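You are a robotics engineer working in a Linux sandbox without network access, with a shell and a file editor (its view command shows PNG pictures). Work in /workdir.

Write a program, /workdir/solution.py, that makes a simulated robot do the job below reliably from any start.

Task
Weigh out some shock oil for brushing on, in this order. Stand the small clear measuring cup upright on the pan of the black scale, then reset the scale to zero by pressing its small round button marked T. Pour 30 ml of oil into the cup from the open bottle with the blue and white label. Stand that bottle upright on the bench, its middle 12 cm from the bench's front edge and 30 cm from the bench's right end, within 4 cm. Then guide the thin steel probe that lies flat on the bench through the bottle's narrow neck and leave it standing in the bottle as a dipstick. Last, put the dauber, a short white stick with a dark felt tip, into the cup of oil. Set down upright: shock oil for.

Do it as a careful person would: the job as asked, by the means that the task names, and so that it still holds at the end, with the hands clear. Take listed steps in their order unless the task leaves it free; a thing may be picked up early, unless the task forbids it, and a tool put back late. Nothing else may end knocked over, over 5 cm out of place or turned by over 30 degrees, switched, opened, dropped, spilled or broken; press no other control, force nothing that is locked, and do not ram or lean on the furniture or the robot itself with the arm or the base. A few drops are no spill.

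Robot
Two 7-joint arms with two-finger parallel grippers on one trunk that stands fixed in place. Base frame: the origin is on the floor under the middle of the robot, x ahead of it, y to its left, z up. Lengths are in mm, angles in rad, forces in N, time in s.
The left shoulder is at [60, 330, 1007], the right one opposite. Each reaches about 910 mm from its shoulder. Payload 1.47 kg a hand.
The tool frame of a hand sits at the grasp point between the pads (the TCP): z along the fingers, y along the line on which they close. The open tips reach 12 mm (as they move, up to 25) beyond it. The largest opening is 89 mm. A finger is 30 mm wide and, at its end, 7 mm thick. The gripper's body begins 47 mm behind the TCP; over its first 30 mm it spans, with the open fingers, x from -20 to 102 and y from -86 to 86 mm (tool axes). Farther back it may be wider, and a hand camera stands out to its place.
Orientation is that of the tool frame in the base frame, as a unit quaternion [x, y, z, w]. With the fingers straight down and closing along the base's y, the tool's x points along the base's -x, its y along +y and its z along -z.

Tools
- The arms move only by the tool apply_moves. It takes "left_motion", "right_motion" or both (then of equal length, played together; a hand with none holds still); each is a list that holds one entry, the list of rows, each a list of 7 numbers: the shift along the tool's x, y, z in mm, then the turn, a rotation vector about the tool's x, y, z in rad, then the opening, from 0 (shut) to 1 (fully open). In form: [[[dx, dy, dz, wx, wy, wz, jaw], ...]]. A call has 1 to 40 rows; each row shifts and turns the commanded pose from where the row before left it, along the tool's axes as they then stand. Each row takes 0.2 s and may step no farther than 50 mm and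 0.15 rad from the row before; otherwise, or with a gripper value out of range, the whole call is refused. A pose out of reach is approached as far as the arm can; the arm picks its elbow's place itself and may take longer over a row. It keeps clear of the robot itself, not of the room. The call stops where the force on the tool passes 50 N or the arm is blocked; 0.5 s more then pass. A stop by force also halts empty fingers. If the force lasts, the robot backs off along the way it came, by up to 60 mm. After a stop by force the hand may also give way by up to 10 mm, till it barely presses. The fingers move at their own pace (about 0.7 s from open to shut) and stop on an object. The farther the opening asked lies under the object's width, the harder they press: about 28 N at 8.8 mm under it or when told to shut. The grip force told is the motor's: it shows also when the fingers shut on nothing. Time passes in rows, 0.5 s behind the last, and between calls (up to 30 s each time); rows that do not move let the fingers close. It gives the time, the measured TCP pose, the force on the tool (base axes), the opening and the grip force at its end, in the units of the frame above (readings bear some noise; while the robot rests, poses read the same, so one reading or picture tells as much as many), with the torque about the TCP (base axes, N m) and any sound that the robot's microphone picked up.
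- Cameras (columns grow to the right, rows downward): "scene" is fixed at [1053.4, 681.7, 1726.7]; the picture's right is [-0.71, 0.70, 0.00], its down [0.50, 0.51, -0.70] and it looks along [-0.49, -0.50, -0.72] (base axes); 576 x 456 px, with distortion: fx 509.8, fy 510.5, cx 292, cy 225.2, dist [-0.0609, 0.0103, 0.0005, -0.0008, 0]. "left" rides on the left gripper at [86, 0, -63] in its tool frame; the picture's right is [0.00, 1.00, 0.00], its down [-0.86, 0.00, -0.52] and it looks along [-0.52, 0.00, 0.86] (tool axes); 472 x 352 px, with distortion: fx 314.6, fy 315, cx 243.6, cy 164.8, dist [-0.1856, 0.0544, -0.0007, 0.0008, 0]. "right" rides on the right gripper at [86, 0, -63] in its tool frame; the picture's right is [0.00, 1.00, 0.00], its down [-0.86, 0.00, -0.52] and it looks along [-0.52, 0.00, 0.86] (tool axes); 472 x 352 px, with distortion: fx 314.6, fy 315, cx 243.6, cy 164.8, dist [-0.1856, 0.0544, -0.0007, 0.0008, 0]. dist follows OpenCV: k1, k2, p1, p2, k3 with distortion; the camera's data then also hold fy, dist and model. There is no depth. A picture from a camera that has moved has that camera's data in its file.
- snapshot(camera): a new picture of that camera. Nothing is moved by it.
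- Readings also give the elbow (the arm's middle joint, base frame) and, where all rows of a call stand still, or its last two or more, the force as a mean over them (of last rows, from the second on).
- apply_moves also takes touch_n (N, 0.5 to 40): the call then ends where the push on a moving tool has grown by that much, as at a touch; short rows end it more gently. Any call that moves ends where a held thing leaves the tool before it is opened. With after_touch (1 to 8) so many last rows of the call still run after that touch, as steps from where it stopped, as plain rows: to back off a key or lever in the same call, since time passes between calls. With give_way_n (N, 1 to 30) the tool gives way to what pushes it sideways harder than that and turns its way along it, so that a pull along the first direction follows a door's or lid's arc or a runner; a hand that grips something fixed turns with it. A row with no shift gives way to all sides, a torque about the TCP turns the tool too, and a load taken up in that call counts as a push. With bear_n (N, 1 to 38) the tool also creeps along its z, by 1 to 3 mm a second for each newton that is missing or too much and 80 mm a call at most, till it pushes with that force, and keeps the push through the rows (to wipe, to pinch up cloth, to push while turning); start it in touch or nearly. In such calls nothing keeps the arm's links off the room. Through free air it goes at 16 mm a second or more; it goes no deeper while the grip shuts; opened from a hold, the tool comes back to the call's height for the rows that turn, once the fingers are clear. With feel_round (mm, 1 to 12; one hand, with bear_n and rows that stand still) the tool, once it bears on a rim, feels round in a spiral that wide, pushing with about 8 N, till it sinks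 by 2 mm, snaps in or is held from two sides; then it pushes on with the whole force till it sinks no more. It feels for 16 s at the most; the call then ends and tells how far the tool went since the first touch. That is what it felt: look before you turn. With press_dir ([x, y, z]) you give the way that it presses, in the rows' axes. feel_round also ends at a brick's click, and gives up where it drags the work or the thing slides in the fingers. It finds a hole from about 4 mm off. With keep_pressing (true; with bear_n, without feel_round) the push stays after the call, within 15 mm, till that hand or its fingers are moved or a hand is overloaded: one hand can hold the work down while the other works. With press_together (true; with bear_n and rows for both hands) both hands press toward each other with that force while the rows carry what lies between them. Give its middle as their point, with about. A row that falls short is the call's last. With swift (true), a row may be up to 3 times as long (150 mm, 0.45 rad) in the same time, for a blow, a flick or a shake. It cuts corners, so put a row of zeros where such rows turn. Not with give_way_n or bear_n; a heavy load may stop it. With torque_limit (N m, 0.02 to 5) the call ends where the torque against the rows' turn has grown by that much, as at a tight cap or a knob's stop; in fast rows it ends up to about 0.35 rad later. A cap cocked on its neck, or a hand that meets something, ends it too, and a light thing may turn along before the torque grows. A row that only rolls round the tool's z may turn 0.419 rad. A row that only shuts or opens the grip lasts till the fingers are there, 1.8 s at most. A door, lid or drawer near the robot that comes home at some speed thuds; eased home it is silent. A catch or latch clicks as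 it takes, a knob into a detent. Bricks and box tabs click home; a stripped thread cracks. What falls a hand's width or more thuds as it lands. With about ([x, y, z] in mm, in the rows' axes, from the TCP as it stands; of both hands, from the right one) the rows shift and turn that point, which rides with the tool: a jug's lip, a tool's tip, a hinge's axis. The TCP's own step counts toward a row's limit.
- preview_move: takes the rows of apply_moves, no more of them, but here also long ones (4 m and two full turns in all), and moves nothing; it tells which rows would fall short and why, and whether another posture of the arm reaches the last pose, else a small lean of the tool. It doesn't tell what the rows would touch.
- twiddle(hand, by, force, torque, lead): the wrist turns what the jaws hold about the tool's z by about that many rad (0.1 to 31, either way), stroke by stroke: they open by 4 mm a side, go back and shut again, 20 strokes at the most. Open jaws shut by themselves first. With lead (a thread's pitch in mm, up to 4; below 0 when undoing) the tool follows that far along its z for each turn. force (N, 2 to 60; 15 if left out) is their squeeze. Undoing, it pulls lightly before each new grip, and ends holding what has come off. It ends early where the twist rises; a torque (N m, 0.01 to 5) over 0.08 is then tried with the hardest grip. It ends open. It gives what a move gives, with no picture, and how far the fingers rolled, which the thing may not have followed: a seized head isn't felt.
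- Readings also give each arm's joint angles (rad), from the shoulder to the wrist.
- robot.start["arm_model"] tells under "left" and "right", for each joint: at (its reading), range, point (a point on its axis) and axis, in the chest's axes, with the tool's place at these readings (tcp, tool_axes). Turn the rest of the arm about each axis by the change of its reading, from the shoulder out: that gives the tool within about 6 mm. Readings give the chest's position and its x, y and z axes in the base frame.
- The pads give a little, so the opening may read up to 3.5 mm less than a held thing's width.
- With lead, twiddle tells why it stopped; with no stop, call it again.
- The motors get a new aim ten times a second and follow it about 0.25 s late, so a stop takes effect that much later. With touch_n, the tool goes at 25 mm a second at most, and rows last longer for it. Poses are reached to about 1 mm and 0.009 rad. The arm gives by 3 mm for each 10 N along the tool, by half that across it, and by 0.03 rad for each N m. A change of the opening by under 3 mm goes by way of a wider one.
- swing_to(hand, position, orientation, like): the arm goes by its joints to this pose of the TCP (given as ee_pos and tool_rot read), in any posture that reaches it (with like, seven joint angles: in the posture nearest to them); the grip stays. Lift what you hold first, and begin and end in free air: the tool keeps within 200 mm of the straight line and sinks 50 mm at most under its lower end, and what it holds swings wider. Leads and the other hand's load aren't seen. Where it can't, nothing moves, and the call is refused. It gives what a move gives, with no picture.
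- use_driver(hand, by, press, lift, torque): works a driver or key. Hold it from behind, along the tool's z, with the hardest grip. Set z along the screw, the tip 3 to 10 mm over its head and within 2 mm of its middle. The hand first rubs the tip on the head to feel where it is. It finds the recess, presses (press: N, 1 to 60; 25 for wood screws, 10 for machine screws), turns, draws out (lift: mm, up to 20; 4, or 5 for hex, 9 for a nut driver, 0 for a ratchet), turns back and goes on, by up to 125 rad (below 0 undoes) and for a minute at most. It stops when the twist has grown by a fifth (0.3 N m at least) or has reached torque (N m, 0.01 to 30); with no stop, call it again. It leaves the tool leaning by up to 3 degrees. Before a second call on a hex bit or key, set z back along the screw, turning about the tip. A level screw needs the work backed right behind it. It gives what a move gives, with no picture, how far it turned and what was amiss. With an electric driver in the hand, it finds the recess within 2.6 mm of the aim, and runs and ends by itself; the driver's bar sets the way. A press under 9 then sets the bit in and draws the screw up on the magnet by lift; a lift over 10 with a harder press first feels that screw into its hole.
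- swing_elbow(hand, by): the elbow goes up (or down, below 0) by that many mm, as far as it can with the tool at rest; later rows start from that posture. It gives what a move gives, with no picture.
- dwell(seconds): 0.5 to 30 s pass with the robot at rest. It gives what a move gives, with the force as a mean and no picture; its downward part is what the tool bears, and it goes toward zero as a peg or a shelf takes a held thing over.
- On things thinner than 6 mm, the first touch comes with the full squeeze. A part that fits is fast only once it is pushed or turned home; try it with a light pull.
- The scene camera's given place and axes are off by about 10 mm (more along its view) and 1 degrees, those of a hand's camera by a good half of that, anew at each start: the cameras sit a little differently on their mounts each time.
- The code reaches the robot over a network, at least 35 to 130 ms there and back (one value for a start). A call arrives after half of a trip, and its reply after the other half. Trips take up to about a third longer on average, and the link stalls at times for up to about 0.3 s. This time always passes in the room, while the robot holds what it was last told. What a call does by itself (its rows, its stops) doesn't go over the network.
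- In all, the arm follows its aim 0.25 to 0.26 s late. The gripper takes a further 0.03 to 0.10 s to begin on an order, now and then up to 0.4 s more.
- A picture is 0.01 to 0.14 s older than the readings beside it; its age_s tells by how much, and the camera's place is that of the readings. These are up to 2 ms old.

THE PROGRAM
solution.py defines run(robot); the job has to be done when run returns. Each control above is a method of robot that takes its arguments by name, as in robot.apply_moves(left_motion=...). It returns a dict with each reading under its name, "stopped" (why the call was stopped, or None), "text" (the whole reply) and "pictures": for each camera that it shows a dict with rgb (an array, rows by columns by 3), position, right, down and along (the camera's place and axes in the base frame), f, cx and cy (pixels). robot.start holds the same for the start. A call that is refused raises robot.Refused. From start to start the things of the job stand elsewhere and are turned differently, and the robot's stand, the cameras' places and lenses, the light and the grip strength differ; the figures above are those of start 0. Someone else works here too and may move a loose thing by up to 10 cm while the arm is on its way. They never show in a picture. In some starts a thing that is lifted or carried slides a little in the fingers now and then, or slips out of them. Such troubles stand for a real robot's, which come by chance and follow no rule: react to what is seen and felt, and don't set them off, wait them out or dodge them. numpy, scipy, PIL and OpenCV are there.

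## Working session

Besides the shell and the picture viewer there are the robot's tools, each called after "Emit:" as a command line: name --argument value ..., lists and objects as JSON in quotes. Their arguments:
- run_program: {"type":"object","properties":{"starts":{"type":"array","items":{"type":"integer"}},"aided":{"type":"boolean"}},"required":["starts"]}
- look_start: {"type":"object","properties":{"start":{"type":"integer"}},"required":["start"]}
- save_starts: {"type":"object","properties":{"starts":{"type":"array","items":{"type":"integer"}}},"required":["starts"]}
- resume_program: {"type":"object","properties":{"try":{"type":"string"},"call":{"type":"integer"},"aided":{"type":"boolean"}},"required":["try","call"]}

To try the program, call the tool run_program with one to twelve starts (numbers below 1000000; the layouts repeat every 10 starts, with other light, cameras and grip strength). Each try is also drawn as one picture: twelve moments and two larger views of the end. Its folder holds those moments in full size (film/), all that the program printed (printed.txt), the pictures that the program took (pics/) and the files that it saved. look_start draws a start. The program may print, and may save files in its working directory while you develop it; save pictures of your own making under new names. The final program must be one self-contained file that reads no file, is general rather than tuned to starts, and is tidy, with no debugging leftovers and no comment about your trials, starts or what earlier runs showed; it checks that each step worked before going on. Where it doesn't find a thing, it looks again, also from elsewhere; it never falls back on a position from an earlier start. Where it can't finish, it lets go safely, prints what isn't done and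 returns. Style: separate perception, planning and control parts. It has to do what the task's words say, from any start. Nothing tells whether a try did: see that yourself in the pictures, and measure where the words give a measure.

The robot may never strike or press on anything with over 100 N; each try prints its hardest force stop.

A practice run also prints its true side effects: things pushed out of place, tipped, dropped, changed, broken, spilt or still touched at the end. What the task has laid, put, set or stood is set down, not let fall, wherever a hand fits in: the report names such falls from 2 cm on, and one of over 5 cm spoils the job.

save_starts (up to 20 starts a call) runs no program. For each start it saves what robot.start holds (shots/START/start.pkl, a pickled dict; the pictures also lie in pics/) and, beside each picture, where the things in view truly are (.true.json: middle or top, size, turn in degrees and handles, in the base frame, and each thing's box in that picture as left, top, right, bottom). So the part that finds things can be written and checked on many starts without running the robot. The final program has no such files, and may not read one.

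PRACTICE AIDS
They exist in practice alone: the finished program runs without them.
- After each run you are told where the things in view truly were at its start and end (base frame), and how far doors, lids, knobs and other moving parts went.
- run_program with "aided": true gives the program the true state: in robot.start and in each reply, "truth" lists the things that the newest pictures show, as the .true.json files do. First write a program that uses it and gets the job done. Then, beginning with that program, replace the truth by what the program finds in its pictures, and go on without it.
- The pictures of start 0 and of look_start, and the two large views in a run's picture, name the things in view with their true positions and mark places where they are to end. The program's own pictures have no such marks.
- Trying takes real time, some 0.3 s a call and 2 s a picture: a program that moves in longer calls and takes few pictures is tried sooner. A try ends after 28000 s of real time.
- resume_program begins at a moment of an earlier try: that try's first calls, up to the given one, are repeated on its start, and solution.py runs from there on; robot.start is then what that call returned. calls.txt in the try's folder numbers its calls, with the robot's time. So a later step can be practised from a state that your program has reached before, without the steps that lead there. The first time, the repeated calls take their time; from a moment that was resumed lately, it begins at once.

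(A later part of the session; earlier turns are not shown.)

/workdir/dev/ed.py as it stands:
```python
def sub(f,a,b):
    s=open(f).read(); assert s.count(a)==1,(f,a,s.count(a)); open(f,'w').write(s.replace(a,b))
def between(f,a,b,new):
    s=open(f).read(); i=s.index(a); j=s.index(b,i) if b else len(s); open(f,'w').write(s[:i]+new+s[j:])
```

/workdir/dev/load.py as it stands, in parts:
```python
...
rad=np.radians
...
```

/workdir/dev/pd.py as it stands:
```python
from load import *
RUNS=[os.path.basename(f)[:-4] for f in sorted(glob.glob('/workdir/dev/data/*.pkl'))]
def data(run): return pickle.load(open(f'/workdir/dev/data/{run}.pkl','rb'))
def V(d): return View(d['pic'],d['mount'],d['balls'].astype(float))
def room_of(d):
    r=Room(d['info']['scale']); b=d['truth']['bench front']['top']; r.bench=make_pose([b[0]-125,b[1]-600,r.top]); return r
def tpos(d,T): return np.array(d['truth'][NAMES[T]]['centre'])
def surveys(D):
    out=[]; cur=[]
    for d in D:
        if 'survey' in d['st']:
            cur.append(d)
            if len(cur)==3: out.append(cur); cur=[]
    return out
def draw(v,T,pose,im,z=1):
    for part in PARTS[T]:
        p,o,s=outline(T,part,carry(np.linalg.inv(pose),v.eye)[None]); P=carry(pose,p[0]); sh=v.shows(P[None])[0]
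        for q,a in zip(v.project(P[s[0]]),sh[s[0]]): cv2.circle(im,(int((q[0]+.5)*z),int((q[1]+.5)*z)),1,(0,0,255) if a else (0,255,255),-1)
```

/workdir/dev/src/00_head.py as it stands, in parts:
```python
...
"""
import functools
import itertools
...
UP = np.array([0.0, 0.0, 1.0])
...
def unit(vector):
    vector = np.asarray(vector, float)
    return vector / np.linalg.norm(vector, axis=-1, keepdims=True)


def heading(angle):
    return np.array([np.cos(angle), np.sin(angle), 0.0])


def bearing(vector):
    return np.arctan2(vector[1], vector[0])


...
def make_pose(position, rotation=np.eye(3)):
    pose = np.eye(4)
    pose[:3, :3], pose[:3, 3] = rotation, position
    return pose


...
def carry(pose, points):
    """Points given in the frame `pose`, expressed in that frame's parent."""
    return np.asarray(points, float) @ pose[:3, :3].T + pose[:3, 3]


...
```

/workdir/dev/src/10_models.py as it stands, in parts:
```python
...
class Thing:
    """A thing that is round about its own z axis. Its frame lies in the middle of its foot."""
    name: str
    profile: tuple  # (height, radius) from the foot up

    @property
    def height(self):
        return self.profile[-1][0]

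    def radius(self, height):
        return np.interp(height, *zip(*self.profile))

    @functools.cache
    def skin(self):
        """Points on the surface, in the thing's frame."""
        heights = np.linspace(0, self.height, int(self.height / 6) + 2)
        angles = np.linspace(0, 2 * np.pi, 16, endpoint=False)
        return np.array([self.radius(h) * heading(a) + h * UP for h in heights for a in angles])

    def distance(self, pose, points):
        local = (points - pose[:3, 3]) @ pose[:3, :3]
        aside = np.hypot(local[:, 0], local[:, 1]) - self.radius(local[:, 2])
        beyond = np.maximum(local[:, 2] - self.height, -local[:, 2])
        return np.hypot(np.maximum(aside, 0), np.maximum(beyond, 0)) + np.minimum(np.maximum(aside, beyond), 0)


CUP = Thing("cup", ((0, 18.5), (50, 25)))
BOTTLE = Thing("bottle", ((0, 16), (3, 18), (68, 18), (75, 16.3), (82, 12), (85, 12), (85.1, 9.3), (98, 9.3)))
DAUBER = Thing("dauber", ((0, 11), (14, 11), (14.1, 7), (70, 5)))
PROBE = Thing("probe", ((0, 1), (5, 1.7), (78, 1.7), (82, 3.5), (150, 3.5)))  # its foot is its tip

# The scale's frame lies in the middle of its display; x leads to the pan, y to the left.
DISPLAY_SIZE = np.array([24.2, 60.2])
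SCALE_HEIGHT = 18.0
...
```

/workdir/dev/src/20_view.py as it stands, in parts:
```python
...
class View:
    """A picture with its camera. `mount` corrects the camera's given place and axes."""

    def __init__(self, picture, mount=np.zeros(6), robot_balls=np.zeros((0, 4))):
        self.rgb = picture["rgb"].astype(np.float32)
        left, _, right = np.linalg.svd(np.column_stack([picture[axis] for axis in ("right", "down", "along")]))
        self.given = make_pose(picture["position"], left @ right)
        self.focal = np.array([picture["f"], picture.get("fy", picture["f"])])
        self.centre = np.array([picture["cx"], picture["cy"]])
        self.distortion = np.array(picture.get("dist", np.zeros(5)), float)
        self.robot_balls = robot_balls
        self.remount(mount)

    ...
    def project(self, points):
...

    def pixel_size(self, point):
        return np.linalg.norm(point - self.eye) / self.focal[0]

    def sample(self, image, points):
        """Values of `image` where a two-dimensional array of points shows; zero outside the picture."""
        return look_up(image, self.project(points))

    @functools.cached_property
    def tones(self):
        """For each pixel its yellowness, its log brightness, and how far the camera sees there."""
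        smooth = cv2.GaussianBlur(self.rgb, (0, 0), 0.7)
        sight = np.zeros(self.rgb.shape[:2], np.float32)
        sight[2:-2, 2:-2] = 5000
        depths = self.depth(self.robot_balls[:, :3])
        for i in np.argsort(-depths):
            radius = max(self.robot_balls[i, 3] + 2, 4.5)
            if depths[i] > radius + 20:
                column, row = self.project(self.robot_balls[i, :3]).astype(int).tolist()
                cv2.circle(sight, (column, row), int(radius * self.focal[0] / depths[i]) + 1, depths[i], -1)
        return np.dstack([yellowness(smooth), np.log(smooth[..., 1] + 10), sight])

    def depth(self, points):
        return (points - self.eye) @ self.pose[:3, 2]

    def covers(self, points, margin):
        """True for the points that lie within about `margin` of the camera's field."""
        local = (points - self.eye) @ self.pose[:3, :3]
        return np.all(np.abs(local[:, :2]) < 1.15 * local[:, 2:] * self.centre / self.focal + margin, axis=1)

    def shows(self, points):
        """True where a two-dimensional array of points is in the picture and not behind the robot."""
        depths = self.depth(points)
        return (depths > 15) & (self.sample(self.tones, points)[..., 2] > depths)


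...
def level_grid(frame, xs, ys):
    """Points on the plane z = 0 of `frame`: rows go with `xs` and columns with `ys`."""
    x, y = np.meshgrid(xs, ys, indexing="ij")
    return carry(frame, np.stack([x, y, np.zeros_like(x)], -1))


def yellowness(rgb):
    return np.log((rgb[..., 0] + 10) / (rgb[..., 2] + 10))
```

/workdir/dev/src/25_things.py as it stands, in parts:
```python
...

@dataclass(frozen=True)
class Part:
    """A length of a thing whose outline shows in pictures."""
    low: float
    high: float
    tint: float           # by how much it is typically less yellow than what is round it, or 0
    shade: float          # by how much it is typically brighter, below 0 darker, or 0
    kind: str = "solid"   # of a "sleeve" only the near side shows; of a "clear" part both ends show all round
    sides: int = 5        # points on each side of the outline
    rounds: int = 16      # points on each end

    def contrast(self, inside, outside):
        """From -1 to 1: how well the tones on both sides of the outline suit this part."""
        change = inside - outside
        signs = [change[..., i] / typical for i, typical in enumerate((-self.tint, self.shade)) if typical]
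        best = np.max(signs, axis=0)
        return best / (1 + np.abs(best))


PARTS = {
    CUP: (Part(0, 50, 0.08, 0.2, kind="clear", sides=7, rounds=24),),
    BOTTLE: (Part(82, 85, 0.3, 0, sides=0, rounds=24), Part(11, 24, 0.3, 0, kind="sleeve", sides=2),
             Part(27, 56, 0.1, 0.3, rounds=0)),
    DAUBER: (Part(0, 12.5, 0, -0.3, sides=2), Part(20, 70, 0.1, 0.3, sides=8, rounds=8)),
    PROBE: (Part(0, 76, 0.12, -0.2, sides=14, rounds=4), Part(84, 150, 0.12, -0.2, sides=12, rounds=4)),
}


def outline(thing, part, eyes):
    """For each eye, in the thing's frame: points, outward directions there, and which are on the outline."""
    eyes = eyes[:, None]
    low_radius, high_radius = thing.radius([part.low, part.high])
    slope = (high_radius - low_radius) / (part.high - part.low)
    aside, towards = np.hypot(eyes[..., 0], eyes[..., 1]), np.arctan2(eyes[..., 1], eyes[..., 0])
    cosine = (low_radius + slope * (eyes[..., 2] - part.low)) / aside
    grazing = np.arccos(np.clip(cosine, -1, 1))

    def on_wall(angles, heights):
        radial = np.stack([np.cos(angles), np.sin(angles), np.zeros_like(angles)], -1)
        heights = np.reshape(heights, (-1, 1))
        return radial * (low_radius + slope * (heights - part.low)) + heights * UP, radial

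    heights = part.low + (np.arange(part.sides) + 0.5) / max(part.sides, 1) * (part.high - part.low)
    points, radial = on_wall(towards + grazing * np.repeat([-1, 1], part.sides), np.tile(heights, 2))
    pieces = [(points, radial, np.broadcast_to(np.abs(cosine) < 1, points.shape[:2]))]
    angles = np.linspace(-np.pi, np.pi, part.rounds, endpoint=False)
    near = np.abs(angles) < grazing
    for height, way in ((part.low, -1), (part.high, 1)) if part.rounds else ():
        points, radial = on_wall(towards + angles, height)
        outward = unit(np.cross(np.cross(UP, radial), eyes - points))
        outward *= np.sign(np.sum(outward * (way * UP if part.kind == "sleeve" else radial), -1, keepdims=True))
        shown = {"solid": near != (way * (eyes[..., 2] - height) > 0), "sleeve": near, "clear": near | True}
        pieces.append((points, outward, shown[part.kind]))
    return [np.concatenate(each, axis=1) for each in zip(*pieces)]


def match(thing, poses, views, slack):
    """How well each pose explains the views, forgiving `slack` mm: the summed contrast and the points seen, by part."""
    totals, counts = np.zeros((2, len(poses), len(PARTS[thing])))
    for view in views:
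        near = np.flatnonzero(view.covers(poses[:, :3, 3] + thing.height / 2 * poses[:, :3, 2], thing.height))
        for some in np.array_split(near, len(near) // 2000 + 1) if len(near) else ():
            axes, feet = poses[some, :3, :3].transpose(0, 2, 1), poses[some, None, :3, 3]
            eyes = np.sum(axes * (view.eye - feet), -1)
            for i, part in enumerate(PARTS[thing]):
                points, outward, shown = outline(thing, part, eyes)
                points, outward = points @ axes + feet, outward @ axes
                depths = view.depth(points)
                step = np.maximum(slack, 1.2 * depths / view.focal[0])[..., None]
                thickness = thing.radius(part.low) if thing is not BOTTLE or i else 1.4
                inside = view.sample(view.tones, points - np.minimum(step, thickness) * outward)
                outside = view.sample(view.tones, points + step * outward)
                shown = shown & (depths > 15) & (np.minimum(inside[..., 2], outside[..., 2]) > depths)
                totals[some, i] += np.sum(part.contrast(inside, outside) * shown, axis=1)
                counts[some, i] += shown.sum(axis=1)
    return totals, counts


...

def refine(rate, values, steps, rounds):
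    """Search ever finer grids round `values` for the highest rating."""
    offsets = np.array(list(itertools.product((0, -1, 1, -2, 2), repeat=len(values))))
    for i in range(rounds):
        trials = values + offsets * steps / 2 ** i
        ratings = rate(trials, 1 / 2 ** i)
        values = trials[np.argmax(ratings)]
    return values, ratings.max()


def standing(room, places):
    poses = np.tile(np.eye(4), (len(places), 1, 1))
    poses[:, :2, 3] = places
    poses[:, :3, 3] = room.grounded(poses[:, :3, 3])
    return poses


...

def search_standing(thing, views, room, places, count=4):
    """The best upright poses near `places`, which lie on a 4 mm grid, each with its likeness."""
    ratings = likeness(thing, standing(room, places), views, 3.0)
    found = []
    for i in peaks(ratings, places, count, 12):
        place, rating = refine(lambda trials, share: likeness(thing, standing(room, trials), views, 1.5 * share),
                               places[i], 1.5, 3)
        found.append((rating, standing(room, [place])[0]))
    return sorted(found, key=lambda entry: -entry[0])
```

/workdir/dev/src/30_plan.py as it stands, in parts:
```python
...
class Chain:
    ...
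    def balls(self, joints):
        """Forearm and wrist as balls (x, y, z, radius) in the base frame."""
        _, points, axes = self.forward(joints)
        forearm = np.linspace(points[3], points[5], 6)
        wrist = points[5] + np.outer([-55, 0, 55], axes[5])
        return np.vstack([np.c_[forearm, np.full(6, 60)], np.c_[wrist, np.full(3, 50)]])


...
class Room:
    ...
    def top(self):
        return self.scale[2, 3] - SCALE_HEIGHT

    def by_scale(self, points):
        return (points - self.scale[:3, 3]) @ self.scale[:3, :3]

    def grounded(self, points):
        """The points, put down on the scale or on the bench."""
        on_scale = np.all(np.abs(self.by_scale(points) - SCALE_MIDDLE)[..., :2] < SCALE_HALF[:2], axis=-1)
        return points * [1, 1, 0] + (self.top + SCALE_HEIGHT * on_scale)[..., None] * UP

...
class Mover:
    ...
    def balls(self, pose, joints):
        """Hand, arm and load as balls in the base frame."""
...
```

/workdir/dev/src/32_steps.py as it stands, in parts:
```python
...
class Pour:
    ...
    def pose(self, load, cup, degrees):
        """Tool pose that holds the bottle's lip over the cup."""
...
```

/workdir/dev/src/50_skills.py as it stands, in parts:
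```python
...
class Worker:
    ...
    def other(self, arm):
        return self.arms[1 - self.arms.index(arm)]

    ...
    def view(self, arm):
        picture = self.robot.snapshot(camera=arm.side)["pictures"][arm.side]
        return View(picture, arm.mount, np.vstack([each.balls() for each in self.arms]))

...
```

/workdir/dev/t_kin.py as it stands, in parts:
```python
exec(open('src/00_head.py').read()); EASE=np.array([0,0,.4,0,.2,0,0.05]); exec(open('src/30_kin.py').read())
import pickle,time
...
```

```bash
cd /workdir/dev; cat > t_s5.py <<'E'
from pd import *
def wood(v,room):
    P=level_grid(room.scale,np.arange(-30,200,8.),np.arange(-450,600,8.))-18*UP; t=v.sample(v.tones,P)[v.shows(P)]; t=t[t[:,0]>0.3]; return np.median(t[:,:2],0)
def feats(T,pose,views,room):
    tot,cnt=match(T,pose[None],views,1.5); out=list((tot/np.maximum(cnt,1))[0].round(2))+[int(cnt.sum())]
    for part in PARTS[T]:
        I=[];O=[]
        for v in views:
            p,o,s=outline(T,part,carry(np.linalg.inv(pose),v.eye)[None]); P=carry(pose,p); o=o@pose[:3,:3].T; sh=s&v.shows(P)
            I.append(v.sample(v.tones,P-2.5*o)[sh][:,:2]-v.w); O.append(v.sample(v.tones,P+3*o)[sh][:,:2]-v.w)
        I=np.vstack(I); O=np.vstack(O)
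        out.append(('in',np.percentile(I[:,0],[15,50,85]),np.percentile(I[:,1],[15,50,85])) if len(I) else None)
    return out
R={T:([],[]) for T in (BOTTLE,DAUBER,CUP)}
for run in RUNS:
    for S in surveys(data(run))[:1]:
        views=[V(d) for d in S]; room=room_of(S[0])
        for v in views: v.w=wood(v,room)
        places=level_grid(room.scale,np.arange(-50,330,4.),np.arange(-480,640,4.)).reshape(-1,3)[:,:2]
        for T in R:
            F=search_standing(T,views,room,places,12); tp=tpos(S[-1],T)[:2]
            good=[(r,p) for r,p in F if np.linalg.norm(p[:2,3]-tp)<8][:1]; bad=[(r,p) for r,p in F if np.linalg.norm(p[:2,3]-tp)>=8][:4]
            for k,L in enumerate((good,bad)): R[T][k].extend((round(r,2),run,(p[:2,3]-room.scale[:2,3]).round(),feats(T,p,views,room)) for r,p in L)
        print(run,[v.w for v in views])
for T,(g,b) in R.items():
    print(T.name,len(g))
    if T is BOTTLE: g=g[:3]; b=sorted(b,key=lambda x:-x[0])[:3]
    else: b=sorted(b,key=lambda x:-x[0])[::4]
    for x in g+[('--',)]+b: print(str(x).replace('array','').replace('np.float64','').replace(', dtype=float32','').replace("'in', ",''))
E
python t_s5.py
```

```text
11.2 [array([0.49, 5.36], dtype=float32), array([0.5 , 5.37], dtype=float32), array([0.46, 5.23], dtype=float32)]
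11.6 [array([0.46, 5.33], dtype=float32), array([0.46, 5.32], dtype=float32), array([0.53, 5.31], dtype=float32)]
12.16 [array([0.46, 5.28], dtype=float32), array([0.46, 5.27], dtype=float32), array([0.66, 5.25], dtype=float32)]
12.3 [array([0.44, 5.43], dtype=float32), array([0.45, 5.42], dtype=float32), array([0.58, 5.09], dtype=float32)]
12.4 [array([0.52, 5.42], dtype=float32), array([0.54, 5.3 ], dtype=float32), array([0.55, 5.12], dtype=float32)]
12.5 [array([0.48, 5.38], dtype=float32), array([0.48, 5.34], dtype=float32), array([0.56, 5.14], dtype=float32)]
12.7 [array([0.43, 5.48], dtype=float32), array([0.46, 5.39], dtype=float32), array([0.44, 5.3 ], dtype=float32)]
12.8 [array([0.54, 5.28], dtype=float32), array([0.54, 5.24], dtype=float32), array([0.57, 5.2 ], dtype=float32)]
8 [array([0.48, 5.34], dtype=float32), array([0.48, 5.4 ], dtype=float32), array([0.51, 5.2 ], dtype=float32)]
9.0 [array([0.48, 5.34], dtype=float32), array([0.48, 5.41], dtype=float32), array([0.51, 5.2 ], dtype=float32)]
9.1 [array([0.45, 5.35], dtype=float32), array([0.45, 5.34], dtype=float32), array([0.49, 5.22], dtype=float32)]
bottle 11
((0.47), '11.2', ([200., 186.]), [(0.6), (0.49), (0.65), 75, (([-1.12, -1.03, -0.88]), ([-0.63, -0.49, -0.41])), (([-1.13, -0.87, -0.32]), ([-0.78, -0.74, -0.28])), (([-0.3 , -0.26, -0.24]), ([-0.29, -0.07,  0.02]))])
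((0.5), '11.6', ([175., 239.]), [(0.6), (0.51), (0.67), 104, (([-1.14, -0.92, -0.49]), ([-0.59, -0.47, -0.34])), (([-1.19, -0.97, -0.34]), ([-0.79, -0.73, -0.22])), (([-0.34, -0.24, -0.2 ]), ([-0.3 , -0.07,  0.02]))])
((0.5), '12.16', ([177., 237.]), [(0.59), (0.51), (0.66), 104, (([-1.11, -0.94, -0.52]), ([-0.61, -0.5 , -0.35])), (([-1.17, -0.92, -0.34]), ([-0.79, -0.73, -0.22])), (([-0.32, -0.25, -0.2 ]), ([-0.32, -0.11,  0.01]))])
('--',)
((0.28), '11.6', ([229., 522.]), [(0.0), (0.3), (0.45), 52, (([-0.41, -0.41, -0.4 ]), ([-3.82, -3.58, -3.34])), (([-1.44, -1.26, -0.38]), ([-1.36, -1.16, -0.91])), (([-1.2 , -0.89, -0.37]), ([-1.3 , -1.1 , -0.78]))])
((0.28), '12.16', ([232., 581.]), [(0.0), (0.31), (0.54), 28, None, (([-1.5 , -1.46, -1.06]), ([-1.45, -1.4 , -1.16])), (([-1.07, -0.59, -0.07]), ([-1.2 , -0.84, -0.41]))])
((0.28), '8', ([232., 587.]), [(0.0), (0.33), (0.51), 28, None, (([-1.4 , -1.33, -1.01]), ([-1.36, -1.28, -1.01])), (([-0.99, -0.35,  0.01]), ([-0.99, -0.47,  0.  ]))])
dauber 11
((0.46), '11.2', ([141., 343.]), [(0.52), (0.58), 88, (([-0.22, -0.15, -0.02]), ([-1.05, -0.71, -0.22])), (([-0.4 , -0.23, -0.21]), ([-0.1 , -0.03,  0.17]))])
((0.45), '11.6', ([ 58., 440.]), [(0.57), (0.56), 88, (([-0.24, -0.17, -0.  ]), ([-1.26, -0.73, -0.24])), (([-0.38, -0.23, -0.17]), ([-0.18, -0.04,  0.17]))])
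((0.47), '12.16', ([ 60., 438.]), [(0.57), (0.59), 88, (([-0.25, -0.19, -0.05]), ([-1.28, -0.7 , -0.2 ])), (([-0.4 , -0.25, -0.21]), ([-0.18, -0.06,  0.22]))])
((0.47), '12.3', ([  1., 280.]), [(0.54), (0.64), 72, (([-0.25, -0.19, -0.09]), ([-1.31, -0.73, -0.24])), (([-0.43, -0.21, -0.15]), ([-0.3 , -0.15,  0.15]))])
((0.37), '12.4', ([-15., 503.]), [(0.58), (0.51), 44, (([-0.21, -0.17, -0.08]), ([-1.17, -0.72, -0.31])), (([-0.5 , -0.21, -0.14]), ([-0.3 , -0.17,  0.16]))])
((0.49), '12.5', ([107., 393.]), [(0.56), (0.6), 88, (([-0.24, -0.16, -0.03]), ([-1.15, -0.75, -0.22])), (([-0.39, -0.25, -0.21]), ([-0.12, -0.02,  0.18]))])
((0.45), '12.7', ([ 39., 128.]), [(0.55), (0.64), 44, (([-0.25, -0.21, -0.09]), ([-1.18, -0.71, -0.26])), (([-0.43, -0.25, -0.24]), ([-0.12, -0.08,  0.17]))])
((0.46), '12.8', ([-20., 190.]), [(0.63), (0.61), 54, (([-0.26, -0.17, -0.06]), ([-1.24, -1.  , -0.49])), (([-0.44, -0.22, -0.18]), ([-0.36, -0.21,  0.24]))])
((0.43), '8', ([-42., 401.]), [(0.6), (0.6), 51, (([-0.26, -0.21, -0.13]), ([-1.18, -0.85, -0.5 ])), (([-0.45, -0.22, -0.18]), ([-0.46, -0.41,  0.16]))])
((0.43), '9.0', ([-42., 401.]), [(0.59), (0.6), 51, (([-0.26, -0.21, -0.13]), ([-1.25, -0.85, -0.47])), (([-0.45, -0.23, -0.19]), ([-0.46, -0.41,  0.16]))])
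((0.43), '9.1', ([ 19., 354.]), [(0.56), (0.56), 88, (([-0.24, -0.16, -0.04]), ([-1.27, -0.79, -0.32])), (([-0.42, -0.21, -0.15]), ([-0.31, -0.15,  0.21]))])
('--',)
((0.42), '12.4', ([331.,  43.]), [(0.55), (0.64), 34, (([-0.43, -0.35, -0.19]), ([-1.96, -1.69, -1.49])), (([0.29, 0.65, 0.77]), ([-1.12, -0.59, -0.16]))])
((0.39), '9.0', ([274., -65.]), [(0.54), (0.42), 38, (([-0.4 , -0.2 ,  0.11]), ([-1.94, -1.6 , -1.34])), (([-0.47, -0.45, -0.36]), ([-0.6 ,  0.04,  0.1 ]))])
((0.38), '12.8', ([330.,  41.]), [(0.5), (0.5), 39, (([-0.42, -0.37, -0.01]), ([-1.96, -1.67, -1.51])), (([-0.36,  0.31,  0.66]), ([-1.65, -1.22, -0.24]))])
((0.37), '12.16', ([310., 565.]), [(0.49), (0.36), 57, (([-1.12, -0.41, -0.24]), ([-1.42, -1.29, -1.07])), (([-0.42, -0.38, -0.27]), ([-0.44,  0.04,  0.17]))])
((0.35), '11.6', ([307., 567.]), [(0.47), (0.34), 57, (([-1.14, -0.39, -0.26]), ([-1.37, -1.19, -1.07])), (([-0.44, -0.41, -0.3 ]), ([-0.77,  0.02,  0.22]))])
((0.35), '12.3', ([249.,  19.]), [(0.4), (0.47), 60, (([-0.45, -0.3 , -0.08]), ([-2.12, -1.81, -1.25])), (([-0.47, -0.44, -0.1 ]), ([-0.92, -0.24,  0.09]))])
((0.34), '12.16', ([247.,  19.]), [(0.43), (0.35), 81, (([-0.47, -0.38,  0.06]), ([-1.93, -1.61, -1.35])), (([-0.47, -0.44, -0.25]), ([-1.43, -0.44,  0.06]))])
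((0.34), '12.7', ([274., -60.]), [(0.47), (0.3), 69, (([-0.45, -0.38, -0.1 ]), ([-1.96, -1.66, -1.5 ])), (([-0.5 , -0.45, -0.3 ]), ([-0.73, -0.04,  0.11]))])
((0.33), '12.4', ([304., 562.]), [(0.48), (0.25), 68, (([-1.03, -0.37, -0.22]), ([-1.44, -1.27, -1.09])), (([-0.42, -0.3 , -0.26]), ([-0.5 , -0.01,  0.18]))])
((0.33), '9.1', ([279., -67.]), [(0.42), (0.35), 60, (([-0.44, -0.33,  0.01]), ([-1.84, -1.55, -1.42])), (([-0.49, -0.45, -0.27]), ([-0.7 , -0.06,  0.1 ]))])
((0.32), '12.5', ([248.,  19.]), [(0.4), (0.35), 82, (([-0.45, -0.39,  0.04]), ([-1.91, -1.63, -1.14])), (([-0.48, -0.44, -0.2 ]), ([-1.26, -0.39,  0.11]))])
cup 8
((0.33), '11.2', ([ 81., 173.]), [(0.43), 77, (([-0.18, -0.12, -0.09]), ([-0.46, -0.39, -0.14]))])
((0.37), '11.6', ([ 57., 165.]), [(0.49), 62, (([-0.19, -0.14, -0.11]), ([-0.47, -0.31, -0.14]))])
((0.38), '12.4', ([ 21., 173.]), [(0.52), 62, (([-0.2 , -0.15, -0.12]), ([-0.49, -0.26, -0.11]))])
((0.36), '12.5', ([102., 196.]), [(0.44), 106, (([-0.19, -0.13, -0.1 ]), ([-0.49, -0.39, -0.16]))])
((0.36), '12.7', ([184., 223.]), [(0.41), 124, (([-0.18, -0.11, -0.07]), ([-0.45, -0.39, -0.18]))])
((0.37), '12.8', ([ 70., 135.]), [(0.48), 62, (([-0.19, -0.13, -0.11]), ([-0.5 , -0.38, -0.2 ]))])
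((0.37), '8', ([161., 231.]), [(0.43), 124, (([-0.17, -0.12, -0.08]), ([-0.43, -0.32, -0.09]))])
((0.36), '9.0', ([160., 231.]), [(0.42), 124, (([-0.17, -0.12, -0.08]), ([-0.44, -0.33, -0.09]))])
('--',)
((0.5), '12.16', ([288., 587.]), [(0.62), 50, (([-0.83, -0.43, -0.08]), ([-1.06, -0.65, -0.17]))])
((0.49), '9.1', ([285., 584.]), [(0.61), 52, (([-0.74, -0.37, -0.1 ]), ([-1.03, -0.6 , -0.19]))])
((0.48), '12.16', ([296., 591.]), [(0.59), 49, (([-1.02, -0.28, -0.09]), ([-1.12, -0.59, -0.15]))])
((0.47), '12.3', ([293., 623.]), [(0.63), 34, (([-1.13, -0.39, -0.08]), ([-1.17, -0.75, -0.05]))])
((0.47), '9.1', ([294., 590.]), [(0.58), 50, (([-0.86, -0.29, -0.15]), ([-1.11, -0.66, -0.25]))])
((0.46), '12.4', ([285., 611.]), [(0.59), 43, (([-0.89, -0.49, -0.07]), ([-1.07, -0.6 , -0.05]))])
((0.46), '9.0', ([302., 612.]), [(0.62), 33, (([-1.13, -0.52, -0.15]), ([-1.14, -0.78,  0.03]))])
((0.45), '11.6', ([189., 236.]), [(0.5), 124, (([-0.9 , -0.35,  0.03]), ([-0.72, -0.27,  0.03]))])
((0.45), '8', ([294., 623.]), [(0.61), 35, (([-1.15, -0.27, -0.08]), ([-1.12, -0.5 ,  0.08]))])
((0.44), '12.5', ([210., 180.]), [(0.49), 108, (([-0.87, -0.36,  0.01]), ([-0.7 , -0.28,  0.04]))])
((0.43), '12.7', ([224.,  61.]), [(0.49), 81, (([-0.45, -0.24,  0.03]), ([-1.15, -0.28,  0.09]))])
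```

```bash
cd /workdir/dev; python - <<'E'
from ed import *
sub('src/20_view.py','''    def depth(self, points):''','''    @functools.cached_property
    def wood(self):
        """Yellowness and log brightness of the bench top."""
        tones = self.tones[::4, ::4, :2].reshape(-1, 2)
        woody = (tones[:, 0] > 0.32) & (tones[:, 1] > np.percentile(tones[:, 1], 90) - 0.8)
        return np.median(tones[woody], axis=0) if woody.any() else np.array([0.5, 5.3])

    def depth(self, points):''')
f='src/25_things.py'
between(f,'@dataclass(frozen=True)\nclass Part','def outline','''@dataclass(frozen=True)
class Part:
    """A length of a thing whose outline shows in pictures."""
    low: float
    high: float
    step: tuple            # typical change of yellowness and of log brightness into it; 0 where there is no rule
    tones: tuple           # its least and greatest yellowness and log brightness, less those of the wood
    kind: str = "solid"    # of a "sleeve" only the near side shows; of a "clear" part both ends show all round
    sides: int = 5         # points on each side of the outline
    rounds: int = 16       # points on each end
    depth: float = np.inf  # how far inwards its colour reaches

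    def contrast(self, inside, outside):
        """From -1 to 1: how well the change across the outline suits this part."""
        best = np.max([(inside - outside)[..., i] / step for i, step in enumerate(self.step) if step], axis=0)
        return best / (1 + np.abs(best))

    def has_tones(self, tones, wood):
        least, greatest = np.transpose(self.tones) + wood
        return np.all((tones[..., :2] > least) & (tones[..., :2] < greatest), axis=-1)


BLUE, WHITE = ((-2, -0.45), (-1.5, 0)), ((-0.55, -0.1), (-0.7, 0.5))
PARTS = {
    CUP: (Part(0, 50, (-0.08, 0.2), ((-0.26, -0.04), (-0.7, 0)), "clear", sides=7, rounds=24),),
    BOTTLE: (Part(82, 85, (-0.3, 0), BLUE, sides=0, rounds=24, depth=1.4),
             Part(11, 24, (-0.3, 0), BLUE, "sleeve", sides=2), Part(27, 56, (-0.1, 0.3), WHITE, rounds=0)),
    DAUBER: (Part(0, 12.5, (0, -0.3), ((-0.35, 0.1), (-1.7, -0.4)), sides=2),
             Part(20, 70, (-0.1, 0.3), WHITE, sides=8, rounds=8)),
    PROBE: (Part(0, 76, (-0.12, -0.2), ((-0.5, 0), (-1.5, 0.3)), sides=14, rounds=4, depth=1.2),
            Part(84, 150, (-0.12, -0.2), ((-0.55, 0), (-1.5, 0.5)), sides=12, rounds=4, depth=3)),
}


''')
between(f,'def match(','def refine','''def match(thing, poses, views, slack, strict):
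    """The summed contrast along each part's outline, and the number of its points seen, for each pose.

    The outline may be off by `slack`. With `strict`, a point counts only if it has the part's own tones.
    """
    totals, counts = np.zeros((2, len(poses), len(PARTS[thing])))
    for view in views:
        near = np.flatnonzero(view.covers(poses[:, :3, 3] + thing.height / 2 * poses[:, :3, 2], thing.height))
        for some in np.array_split(near, len(near) // 2000 + 1) if len(near) else ():
            axes, feet = poses[some, :3, :3].transpose(0, 2, 1), poses[some, None, :3, 3]
            eyes = np.sum(axes * (view.eye - feet), -1)
            for i, part in enumerate(PARTS[thing]):
                points, outward, shown = outline(thing, part, eyes)
                points, outward = points @ axes + feet, outward @ axes
                depths = view.depth(points)
                step = np.maximum(slack, 1.2 * depths / view.focal[0])[..., None]
                inside = view.sample(view.tones, points - np.minimum(step, part.depth) * outward)
                outside = view.sample(view.tones, points + step * outward)
                shown = shown & (depths > 15) & (np.minimum(inside[..., 2], outside[..., 2]) > depths)
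                contrast = part.contrast(inside, outside)
                if strict:
                    contrast = np.where(part.has_tones(inside, view.wood), contrast, -0.1)
                totals[some, i] += np.sum(contrast * shown, axis=1)
                counts[some, i] += shown.sum(axis=1)
    return totals, counts


def likeness(thing, poses, views, slack=0.0, strict=False):
    """From -1 to 1 for each pose; the few points of a hardly seen outline count for little."""
    totals, counts = match(thing, poses, views, slack, strict)
    return totals.sum(axis=1) / (counts.sum(axis=1) + 12)


def certainty(thing, pose, views):
    """How well the least convincing part of the thing shows at `pose`, in its own tones."""
    totals, counts = match(thing, pose[None], views, 2.0, True)
    return np.min(totals / (counts + 5))


''')
sub(f,"def search_standing(thing, views, room, places, count=4):","def search_standing(thing, views, room, places, count=4, strict=False):")
sub(f,"standing(room, places), views, 3.0)","standing(room, places), views, 3.0, strict)")
E
cat > t_s1.py <<'E'
from pd import *
for run in RUNS:
    for S in surveys(data(run))[:1]:
        views=[V(d) for d in S]; room=room_of(S[0]); out=[run]
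        places=level_grid(room.scale,np.arange(-50,330,4.),np.arange(-480,680,4.)).reshape(-1,3)[:,:2]
        for T in (BOTTLE,DAUBER,CUP):
            t=time.time(); F=sorted([(certainty(T,p,views),p) for r,p in search_standing(T,views,room,places,8,True)],key=lambda e:-e[0]); tp=tpos(S[-1],T)[:2]
            e=[np.linalg.norm(p[:2,3]-tp) for r,p in F]
            good=[(r,p) for (r,p),x in zip(F,e) if x<8]; bad=[(r,p) for (r,p),x in zip(F,e) if x>=25]
            out.append(f"{T.name} "+(f"{good[0][0]:.2f} {np.linalg.norm(good[0][1][:2,3]-tp):.1f}" if good else 'MISS')+(f" | {bad[0][0]:.2f} {(bad[0][1][:2,3]-room.scale[:2,3]).round()}" if bad else '')+('!' if e[0]>8 else ''))
        print(*out,sep='  ')
E
python t_s1.py
```

```text
11.2  bottle 0.43 0.7 | 0.00 [233. 589.]  dauber 0.44 0.9 | 0.19 [299. 510.]  cup 0.46 3.1 | 0.21 [304. 605.]
11.6  bottle 0.45 1.3 | 0.00 [230. 588.]  dauber 0.44 1.3 | 0.16 [299. 510.]  cup 0.48 0.5 | 0.13 [ 223. -140.]
12.16  bottle 0.45 0.5 | 0.00 [272. 599.]  dauber 0.45 0.6 | 0.16 [278. -39.]  cup 0.46 1.5 | 0.18 [323. 120.]
12.3  bottle 0.42 0.9 | 0.00 [225. 519.]  dauber 0.41 0.7 | 0.19 [299. 508.]  cup 0.30 0.9 | 0.22 [331.  94.]
12.4  bottle 0.41 1.1 | 0.00 [228. 585.]  dauber 0.41 1.3 | 0.18 [297. 510.]  cup 0.50 1.5 | 0.18 [ 222. -142.]
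12.5  bottle 0.45 1.3 | 0.00 [235. 595.]  dauber 0.45 1.3 | 0.18 [303. 511.]  cup 0.47 2.9 | 0.16 [ 223. -140.]
12.7  bottle 0.42 0.4 | 0.00 [233. 589.]  dauber 0.40 0.7 | 0.15 [299. 508.]  cup 0.35 1.8 | 0.16 [ 222. -137.]
12.8  bottle 0.44 0.5 | 0.00 [232. 586.]  dauber 0.53 1.2 | 0.14 [302. 524.]  cup 0.49 0.9 | 0.19 [ 222. -140.]
8  bottle 0.36 1.2 | 0.00 [232. 588.]  dauber 0.49 0.9 | 0.20 [301. 509.]  cup 0.44 3.6 | 0.19 [ 229. -133.]
9.0  bottle 0.36 0.7 | 0.00 [232. 587.]  dauber 0.48 0.8 | 0.20 [307. 562.]  cup 0.42 2.9 | 0.23 [328.   8.]
9.1  bottle 0.38 0.4 | 0.00 [228. 583.]  dauber 0.49 0.6 | 0.19 [299. 510.]  cup 0.34 1.2 | 0.23 [303. 631.]
```

```bash
cd /workdir/dev; python - <<'E'
from ed import *
f='src/20_view.py'
between(f,'''    @functools.cached_property
    def tones(self):''','''    @functools.cached_property
    def wood''','''    def behind(self, balls):
        """This view with nothing seen through the balls (x, y, z, radius)."""
        sight, depths = self.tones[..., 2].copy(), self.depth(balls[:, :3])
        pixels, radii = self.project(balls[:, :3]).astype(int).tolist(), np.maximum(balls[:, 3] + 2, 4.5)
        for i in np.argsort(-depths):
            if depths[i] > radii[i] + 20:
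                cv2.circle(sight, pixels[i], int(radii[i] * self.focal[0] / depths[i]) + 1, depths[i], -1)
        view = copy.copy(self)
        view.tones = np.dstack([self.tones[..., :2], np.minimum(sight, self.tones[..., 2])])
        return view

''')
sub(f,", robot_balls=np.zeros((0, 4))):","):")
sub(f,'''        self.robot_balls = robot_balls
''','''        smooth = cv2.GaussianBlur(self.rgb, (0, 0), 0.7)
        sight = np.pad(np.full_like(smooth[2:-2, 2:-2, 0], 5000), 2)
        self.tones = np.dstack([yellowness(smooth), np.log(smooth[..., 1] + 10), sight])
''')
sub(f,'''    """A picture with its camera. `mount` corrects the camera's given place and axes."""''','''    """A picture with its camera. `mount` corrects the camera's given place and axes.

    `tones` holds for each pixel its yellowness, its log brightness, and how far the camera sees there.
    """''')
sub('src/00_head.py','import functools','import copy\nimport functools')
sub('src/50_skills.py',"View(picture, arm.mount, np.vstack([each.balls() for each in self.arms]))","View(picture, arm.mount).behind(np.vstack([each.balls() for each in self.arms]))")
sub('pd.py',"View(d['pic'],d['mount'],d['balls'].astype(float))","View(d['pic'],d['mount']).behind(d['balls'].astype(float))")
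f='src/10_models.py'
sub(f,'''    profile: tuple  # (height, radius) from the foot up
''','''    profile: tuple  # (height, radius) from the foot up
    lying: tuple    # how high its axis is at the foot and at the top when it lies
''')
between(f,'CUP = Thing','\n# The scale','''CUP = Thing("cup", ((0, 18.5), (50, 25)), (18.5, 25))
BOTTLE = Thing("bottle", ((0, 16), (3, 18), (68, 18), (75, 16), (82, 12), (85, 12), (85.1, 9.3), (98, 9.3)), (18, 18))
DAUBER = Thing("dauber", ((0, 11), (14, 11), (14.1, 7), (70, 5)), (12, 6))
PROBE = Thing("probe", ((0, 1), (5, 1.7), (78, 1.7), (82, 3.5), (150, 3.5)), (3, 3.5))  # its foot is its tip
''')
sub(f,'''    def distance(self, pose, points):''','''    def balls(self, pose):
        heights = np.linspace(self.radius(0), self.height - self.radius(self.height), 12)
        return np.c_[carry(pose, np.outer(heights, UP)), self.radius(heights)]

    def distance(self, pose, points):''')
f='src/25_things.py'
between(f,'def refine(',None,'''def refine(thing, views, to_poses, values, steps, strain=lambda trials: 0):
    """Search ever finer grids round `values`, which `to_poses` turns into poses. Returns the rating and the values."""
    offsets = np.array(list(itertools.product((0, -1, 1, -2, 2), repeat=len(values)))) * steps
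    for share in (1, 0.5, 0.25):
        trials = values + share * offsets
        ratings = likeness(thing, to_poses(trials), views, 1.5 * share) - strain(trials)
        values = trials[np.argmax(ratings)]
    return ratings.max(), values


def peaks(ratings, places, count):
    """The best few of the places, whose first two values are a position, that lie apart from each other."""
    ratings = ratings.copy()
    for _ in range(count):
        best = places[np.argmax(ratings)]
        ratings[np.linalg.norm(places[:, :2] - best[:2], axis=1) < 12] = -np.inf
        yield best


def stack_poses(positions, x_axes, z_axes):
    poses = np.tile(np.eye(4), (len(positions), 1, 1))
    poses[:, :3, 0], poses[:, :3, 1], poses[:, :3, 2], poses[:, :3, 3] = (
        x_axes, np.cross(z_axes, x_axes), z_axes, positions)
    return poses


def standing(room, places):
    """Upright poses at the places (x, y)."""
    return stack_poses(room.grounded(np.pad(places, ((0, 0), (0, 1)))), heading(0), UP)


def lying(room, thing, places):
    """Lying poses, x downwards, at the places: x and y of the middle, and the bearing from the foot to the top."""
    level = np.c_[np.cos(places[:, 2]), np.sin(places[:, 2]), np.zeros(len(places))]
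    slope = (thing.lying[1] - thing.lying[0]) / thing.height
    axes, middles = unit(level + slope * UP), room.grounded(places) + np.mean(thing.lying) * UP
    return stack_poses(middles - thing.height / 2 * axes, unit(slope * level - UP), axes)


def is_upright(pose):
    return pose[2, 2] > 0.9


def grid_round(centre, reach, step):
    span = np.arange(-reach, reach + 1e-6, step)
    return np.array(list(itertools.product(span, span))) + centre[:2]


def standing_candidates(thing, views, room):
    to_poses = functools.partial(standing, room)
    places = room.work_area(4).reshape(-1, 3)[:, :2]
    for place in peaks(likeness(thing, to_poses(places), views, 3.0, strict=True), places, 6):
        yield to_poses(refine(thing, views, to_poses, place, 1.5)[1][None])[0]


def lying_candidates(thing, views, room):
    """Match the thing's shape from above, turned every way, with a map of what differs from the wood."""
    grid = room.work_area(2) + np.mean(thing.lying) * UP
    shown = np.array([view.shows(grid) for view in views])
    odd = [np.clip(((view.wood - view.sample(view.tones, grid)[..., :2]) / [0.15, 0.6]).max(axis=-1), 0, 1)
           for view in views]
    odd = np.float32(np.sum(odd * shown, axis=0) / np.maximum(shown.sum(axis=0), 1))
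    span = 2.0 * np.arange(-(thing.height // 4 + 8), thing.height // 4 + 9)
    patch = level_grid(make_pose(np.zeros(3), room.scale[:3, :3]), span, span)
    yaws = np.arange(0, 2 * np.pi, 7 / thing.height)
    scores = []
    for yaw in yaws:
        along, across = patch @ heading(yaw), patch @ heading(yaw + np.pi / 2)
        beyond = np.maximum(np.abs(across) - thing.radius(along + thing.height / 2), np.abs(along) - thing.height / 2)
        inside, round_it = np.clip(0.5 - beyond / 2, 0, 1), (beyond > 3) & (beyond < 10)
        scores.append(cv2.filter2D(odd, -1, inside / inside.sum() - round_it / round_it.sum()))
    places = np.c_[grid.reshape(-1, 3)[:, :2], yaws[np.argmax(scores, axis=0).ravel()]]
    for place in peaks(np.max(scores, axis=0).ravel(), places, 5):
        for end_for_end in (0, np.pi):
            yield track_lying(thing, views, room, place + [0, 0, end_for_end])[1]


def track_lying(thing, views, room, place):
    to_poses, steps = functools.partial(lying, room, thing), np.array([1.5, 1.5, 3 / thing.height])
    trials = np.array([[*spot, place[2] + spin * steps[2]]
                       for spot in grid_round(place, 15, 3) for spin in range(-6, 7, 2)])
    best = trials[np.argmax(likeness(thing, to_poses(trials), views, 3.0))]
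    rating, place = refine(thing, views, to_poses, best, steps)
    return rating, to_poses(place[None])[0]


def track_standing(thing, views, room, place):
    to_poses, places = functools.partial(standing, room), grid_round(place, 18, 3)
    starts = peaks(likeness(thing, to_poses(places), views, 3.0), places, 2)
    rating, place = max((refine(thing, views, to_poses, each, 1.5) for each in starts), key=lambda entry: entry[0])
    return rating, to_poses(place[None])[0]


def track_thing(thing, views, room, pose):
    """The thing's pose near `pose`, with its likeness."""
    if is_upright(pose):
        return track_standing(thing, views, room, pose[:3, 3])
    return track_lying(thing, views, room, np.append(carry(pose, thing.height / 2 * UP)[:2], bearing(pose[:3, 2])))


def find_thing(thing, views, room, candidates):
    """The most certain of the poses that `candidates` proposes, with its certainty."""
    return max(((certainty(thing, pose, views), pose) for pose in candidates(thing, views, room)),
               key=lambda entry: entry[0])


def track_held(thing, views, tool, held):
    """The pose in the tool frame, near `held`, of a thing that may have slid or turned between the pads.

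    Returns its likeness as well.
    """
    pivot = carry(held, np.dot(15 * UP - held[:3, 3], held[:3, 2]) * UP)

    def to_poses(trials):
        turns = Rotation.from_rotvec(np.outer(trials[:, 3], [0, 1, 0])).as_matrix()
        shifts = trials[:, [1, 2, 0]] @ held[:3, :3].T
        return tool @ stack_poses(pivot + shifts + turns @ (held[:3, 3] - pivot), turns @ held[:3, 0], turns @ held[:3, 2])

    def strain(trials):
        return np.abs(trials) @ [0.0005, 0.002, 0.004, 0.25]

    steps = np.array([1.5, 1.5, 1.0, 1.5 / thing.height])
    trials = np.array(list(itertools.product(np.arange(-48, 13, 3), np.arange(-12, 13, 3), [0],
                                             np.arange(-0.36, 0.361, 0.36 / (thing.height // 10)))))
    starts = peaks(likeness(thing, to_poses(trials), views, 2.5) - strain(trials), trials, 2)
    rating, values = max((refine(thing, views, to_poses, each, steps, strain) for each in [np.zeros(4), *starts]),
                         key=lambda entry: entry[0])
    return rating, np.linalg.inv(tool) @ to_poses(values[None])[0]
''')
sub('src/30_plan.py','''    def by_scale(self''','''    def work_area(self, step):
        """A grid on the part of the bench top where the things may be."""
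        return level_grid(self.scale, np.arange(-50.0, 330, step), np.arange(-490.0, 680, step)) - SCALE_HEIGHT * UP

    def by_scale(self''')
E
cat > t_s1.py <<'E'
from pd import *
def tp_probe(d):
    t=d['truth']['steel probe']; return np.array([*t['centre'][:2],rad(t['yaw']-90)])
def perr(pose,d):
    c=carry(pose,75*UP)[:2]-tp_probe(d)[:2]; return np.r_[c,np.degrees((bearing(pose[:3,2])-tp_probe(d)[2]+np.pi)%(2*np.pi)-np.pi)]
if __name__=='__main__':
  for run in RUNS:
    for S in surveys(data(run))[:1]:
        views=[V(d) for d in S]; room=room_of(S[0]); out=[run]
        for T,cand in ((BOTTLE,standing_candidates),(DAUBER,standing_candidates),(CUP,standing_candidates),(PROBE,lying_candidates),(DAUBER,lying_candidates),(CUP,lying_candidates)):
            t=time.time(); F=sorted([(certainty(T,p,views),p) for p in cand(T,views,room)],key=lambda e:-e[0]); tp=tpos(S[-1],T)[:2]
            e=[np.linalg.norm(carry(p,T.height/2*UP)[:2]-tp) for r,p in F]
            good=[(r,p,x) for (r,p),x in zip(F,e) if x<8]; bad=[(r,p) for (r,p),x in zip(F,e) if x>=25]
            out.append(f"{T.name} "+(f"{good[0][0]:.2f} {good[0][2]:.1f}" if good else '')+(str(perr(F[0][1],S[-1])) if T is PROBE else '')+(f" | {bad[0][0]:.2f}" if bad else '')+('!' if e[0]>8 and good else '')+f" {time.time()-t:.0f}s")
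            if good and cand is standing_candidates: views=[v.behind(T.balls(good[0][1])) for v in views]
        print(*out,sep='  ')
  for run in RUNS:
    for d in data(run):
        if 'stand_probe' in d['st'] and 'reach_for' in d['st']:
            v=V(d); room=room_of(d); r,p=track_lying(PROBE,[v],room,tp_probe(d)+[5,-6,0.05]); print(run,d['i'],round(r,2),round(certainty(PROBE,p,[v]),2),perr(p,d),end=' | ')
    print()
E
python t_s1.py
```

```text
11.2  bottle 0.43 1.3 | 0.00 5s  dauber 0.44 0.8 | 0.18 4s  cup 0.46 3.3 | 0.26 3s  probe 0.43 1.9[-1.89 -0.22  0.29] | 0.37 9s  dauber  | 0.12 5s  cup  | 0.01 4s
11.6  bottle 0.45 1.4 | 0.00 4s  dauber 0.43 1.1 | 0.16 3s  cup 0.49 0.7 | 0.14 2s  probe [288.6  642.31 -94.24] | 0.38 10s  dauber  | 0.00 4s  cup  | 0.08 3s
12.16  bottle 0.45 0.6 | -0.02 4s  dauber 0.45 0.2 | 0.17 3s  cup 0.46 1.7 | 0.24 2s  probe 0.39 3.3[  -3.33   -0.04 -179.33] | 0.19 9s  dauber  | 0.00 5s  cup  | 0.02 3s
12.3  bottle 0.43 0.9 | 0.00 4s  dauber 0.41 0.6 | 0.19 2s  cup 0.43 0.5 | 0.15 2s  probe 0.42 0.8[0.73 0.35 0.1 ] | 0.39 8s  dauber  | 0.20 5s  cup  | -0.02 4s
12.4  bottle 0.41 1.1 | 0.00 5s  dauber 0.41 1.2 | 0.18 3s  cup 0.50 1.6 | 0.19 2s  probe [286.17 640.9  -93.67] | 0.38 10s  dauber  | 0.11 5s  cup  | 0.08 4s
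12.5  bottle 0.45 1.2 | 0.00 4s  dauber 0.45 1.7 | 0.17 2s  cup 0.47 2.8 | 0.27 2s  probe 0.43 3.0[  -2.59   -1.47 -179.61] | 0.22 7s  dauber  | -0.02 4s  cup  | 0.19 3s
12.7  bottle 0.42 0.3 | 0.00 3s  dauber 0.40 0.7 | 0.13 3s  cup 0.40 2.2 | 0.17 2s  probe 0.42 3.0[  -2.58   -1.56 -179.42] | 0.37 8s  dauber  | 0.10 5s  cup  | -0.00 4s
12.8  bottle 0.44 0.4 | 0.00 4s  dauber 0.50 0.9 | 0.13 3s  cup 0.49 0.8 | 0.19 2s  probe 0.45 2.0[-1.88 -0.7   0.  ] | 0.35 7s  dauber  | 0.00 4s  cup  | 0.04 3s
8  bottle 0.37 1.0 | 0.00 4s  dauber 0.49 1.1 | 0.20 3s  cup 0.46 3.2 | 0.20 2s  probe 0.43 1.0[0.94 0.25 0.58] | 0.13 7s  dauber  | 0.02 5s  cup  | 0.02 3s
9.0  bottle 0.37 0.8 | 0.00 4s  dauber 0.48 0.6 | 0.17 2s  cup 0.44 2.6 | 0.23 2s  probe 0.43 1.4[0.5  1.34 0.  ] | 0.38 9s  dauber  | 0.20 5s  cup  | 0.02 3s
9.1  bottle 0.38 0.5 | 0.00 4s  dauber 0.47 0.5 | 0.22 3s  cup 0.42 0.5 | 0.21 2s  probe [286.45 644.12 -94.53] | 0.36 11s  dauber  | 0.10 4s  cup  | 0.10 4s
11.2 178 0.45 0.47 [-1.75  0.    0.29] | 11.2 180 0.44 0.49 [-1.75  0.38  0.29] | 11.2 182 0.41 0.52 [ 1.25  0.38 -0.29] | 
11.6 218 0.46 0.49 [ 1.62 -2.25  0.57] | 11.6 220 0.44 0.48 [-0.62 -1.88  0.29] | 11.6 222 0.38 0.49 [ 2.   -2.25 -0.29] | 
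12.16 187 0.41 0.43 [-1.75  0.38  0.29] | 12.16 189 0.4 0.47 [-1.38  0.75  0.  ] | 12.16 191 0.36 0.46 [-1.    0.75  0.29] | 12.16 225 0.42 0.44 [-1.38  0.38  0.29] | 12.16 227 0.41 0.47 [-1.    0.75  0.  ] | 12.16 229 0.35 0.47 [ 2.    0.38 -0.29] | 12.16 262 0.42 0.45 [-1.38  0.38  0.29] | 12.16 264 0.41 0.48 [-1.    0.75  0.29] | 12.16 266 0.35 0.5 [-0.62  0.75  0.  ] | 

12.4 193 0.45 0.49 [-1.75  0.    0.57] | 12.4 195 0.44 0.49 [-1.    0.    0.29] | 12.4 197 0.39 0.48 [2.38 0.38 0.29] | 
12.5 189 0.45 0.47 [-1.38  1.12  0.  ] | 12.5 191 0.43 0.48 [-2.5  1.5  0. ] | 12.5 193 0.37 0.42 [2.   1.5  0.29] | 
12.7 195 0.45 0.47 [-2.12  0.    0.  ] | 12.7 197 0.44 0.49 [-1.38  0.    0.  ] | 12.7 199 0.4 0.52 [0.5  0.38 0.  ] | 
12.8 195 0.45 0.46 [-2.5  -0.75  0.29] | 12.8 197 0.44 0.49 [-3.25 -0.38  0.  ] | 12.8 199 0.42 0.51 [ 0.88 -0.38  0.  ] | 

9.0 226 0.46 0.48 [0.88 1.12 0.29] | 9.0 228 0.44 0.5 [1.25 1.5  0.29] | 9.0 230 0.38 0.5 [ 0.12  1.5  -0.29] | 
9.1 222 0.42 0.45 [-1.    0.    0.29] | 9.1 224 0.42 0.47 [-2.12  0.38  0.  ] | 9.1 226 0.39 0.51 [0.12 0.75 0.29] | 
```

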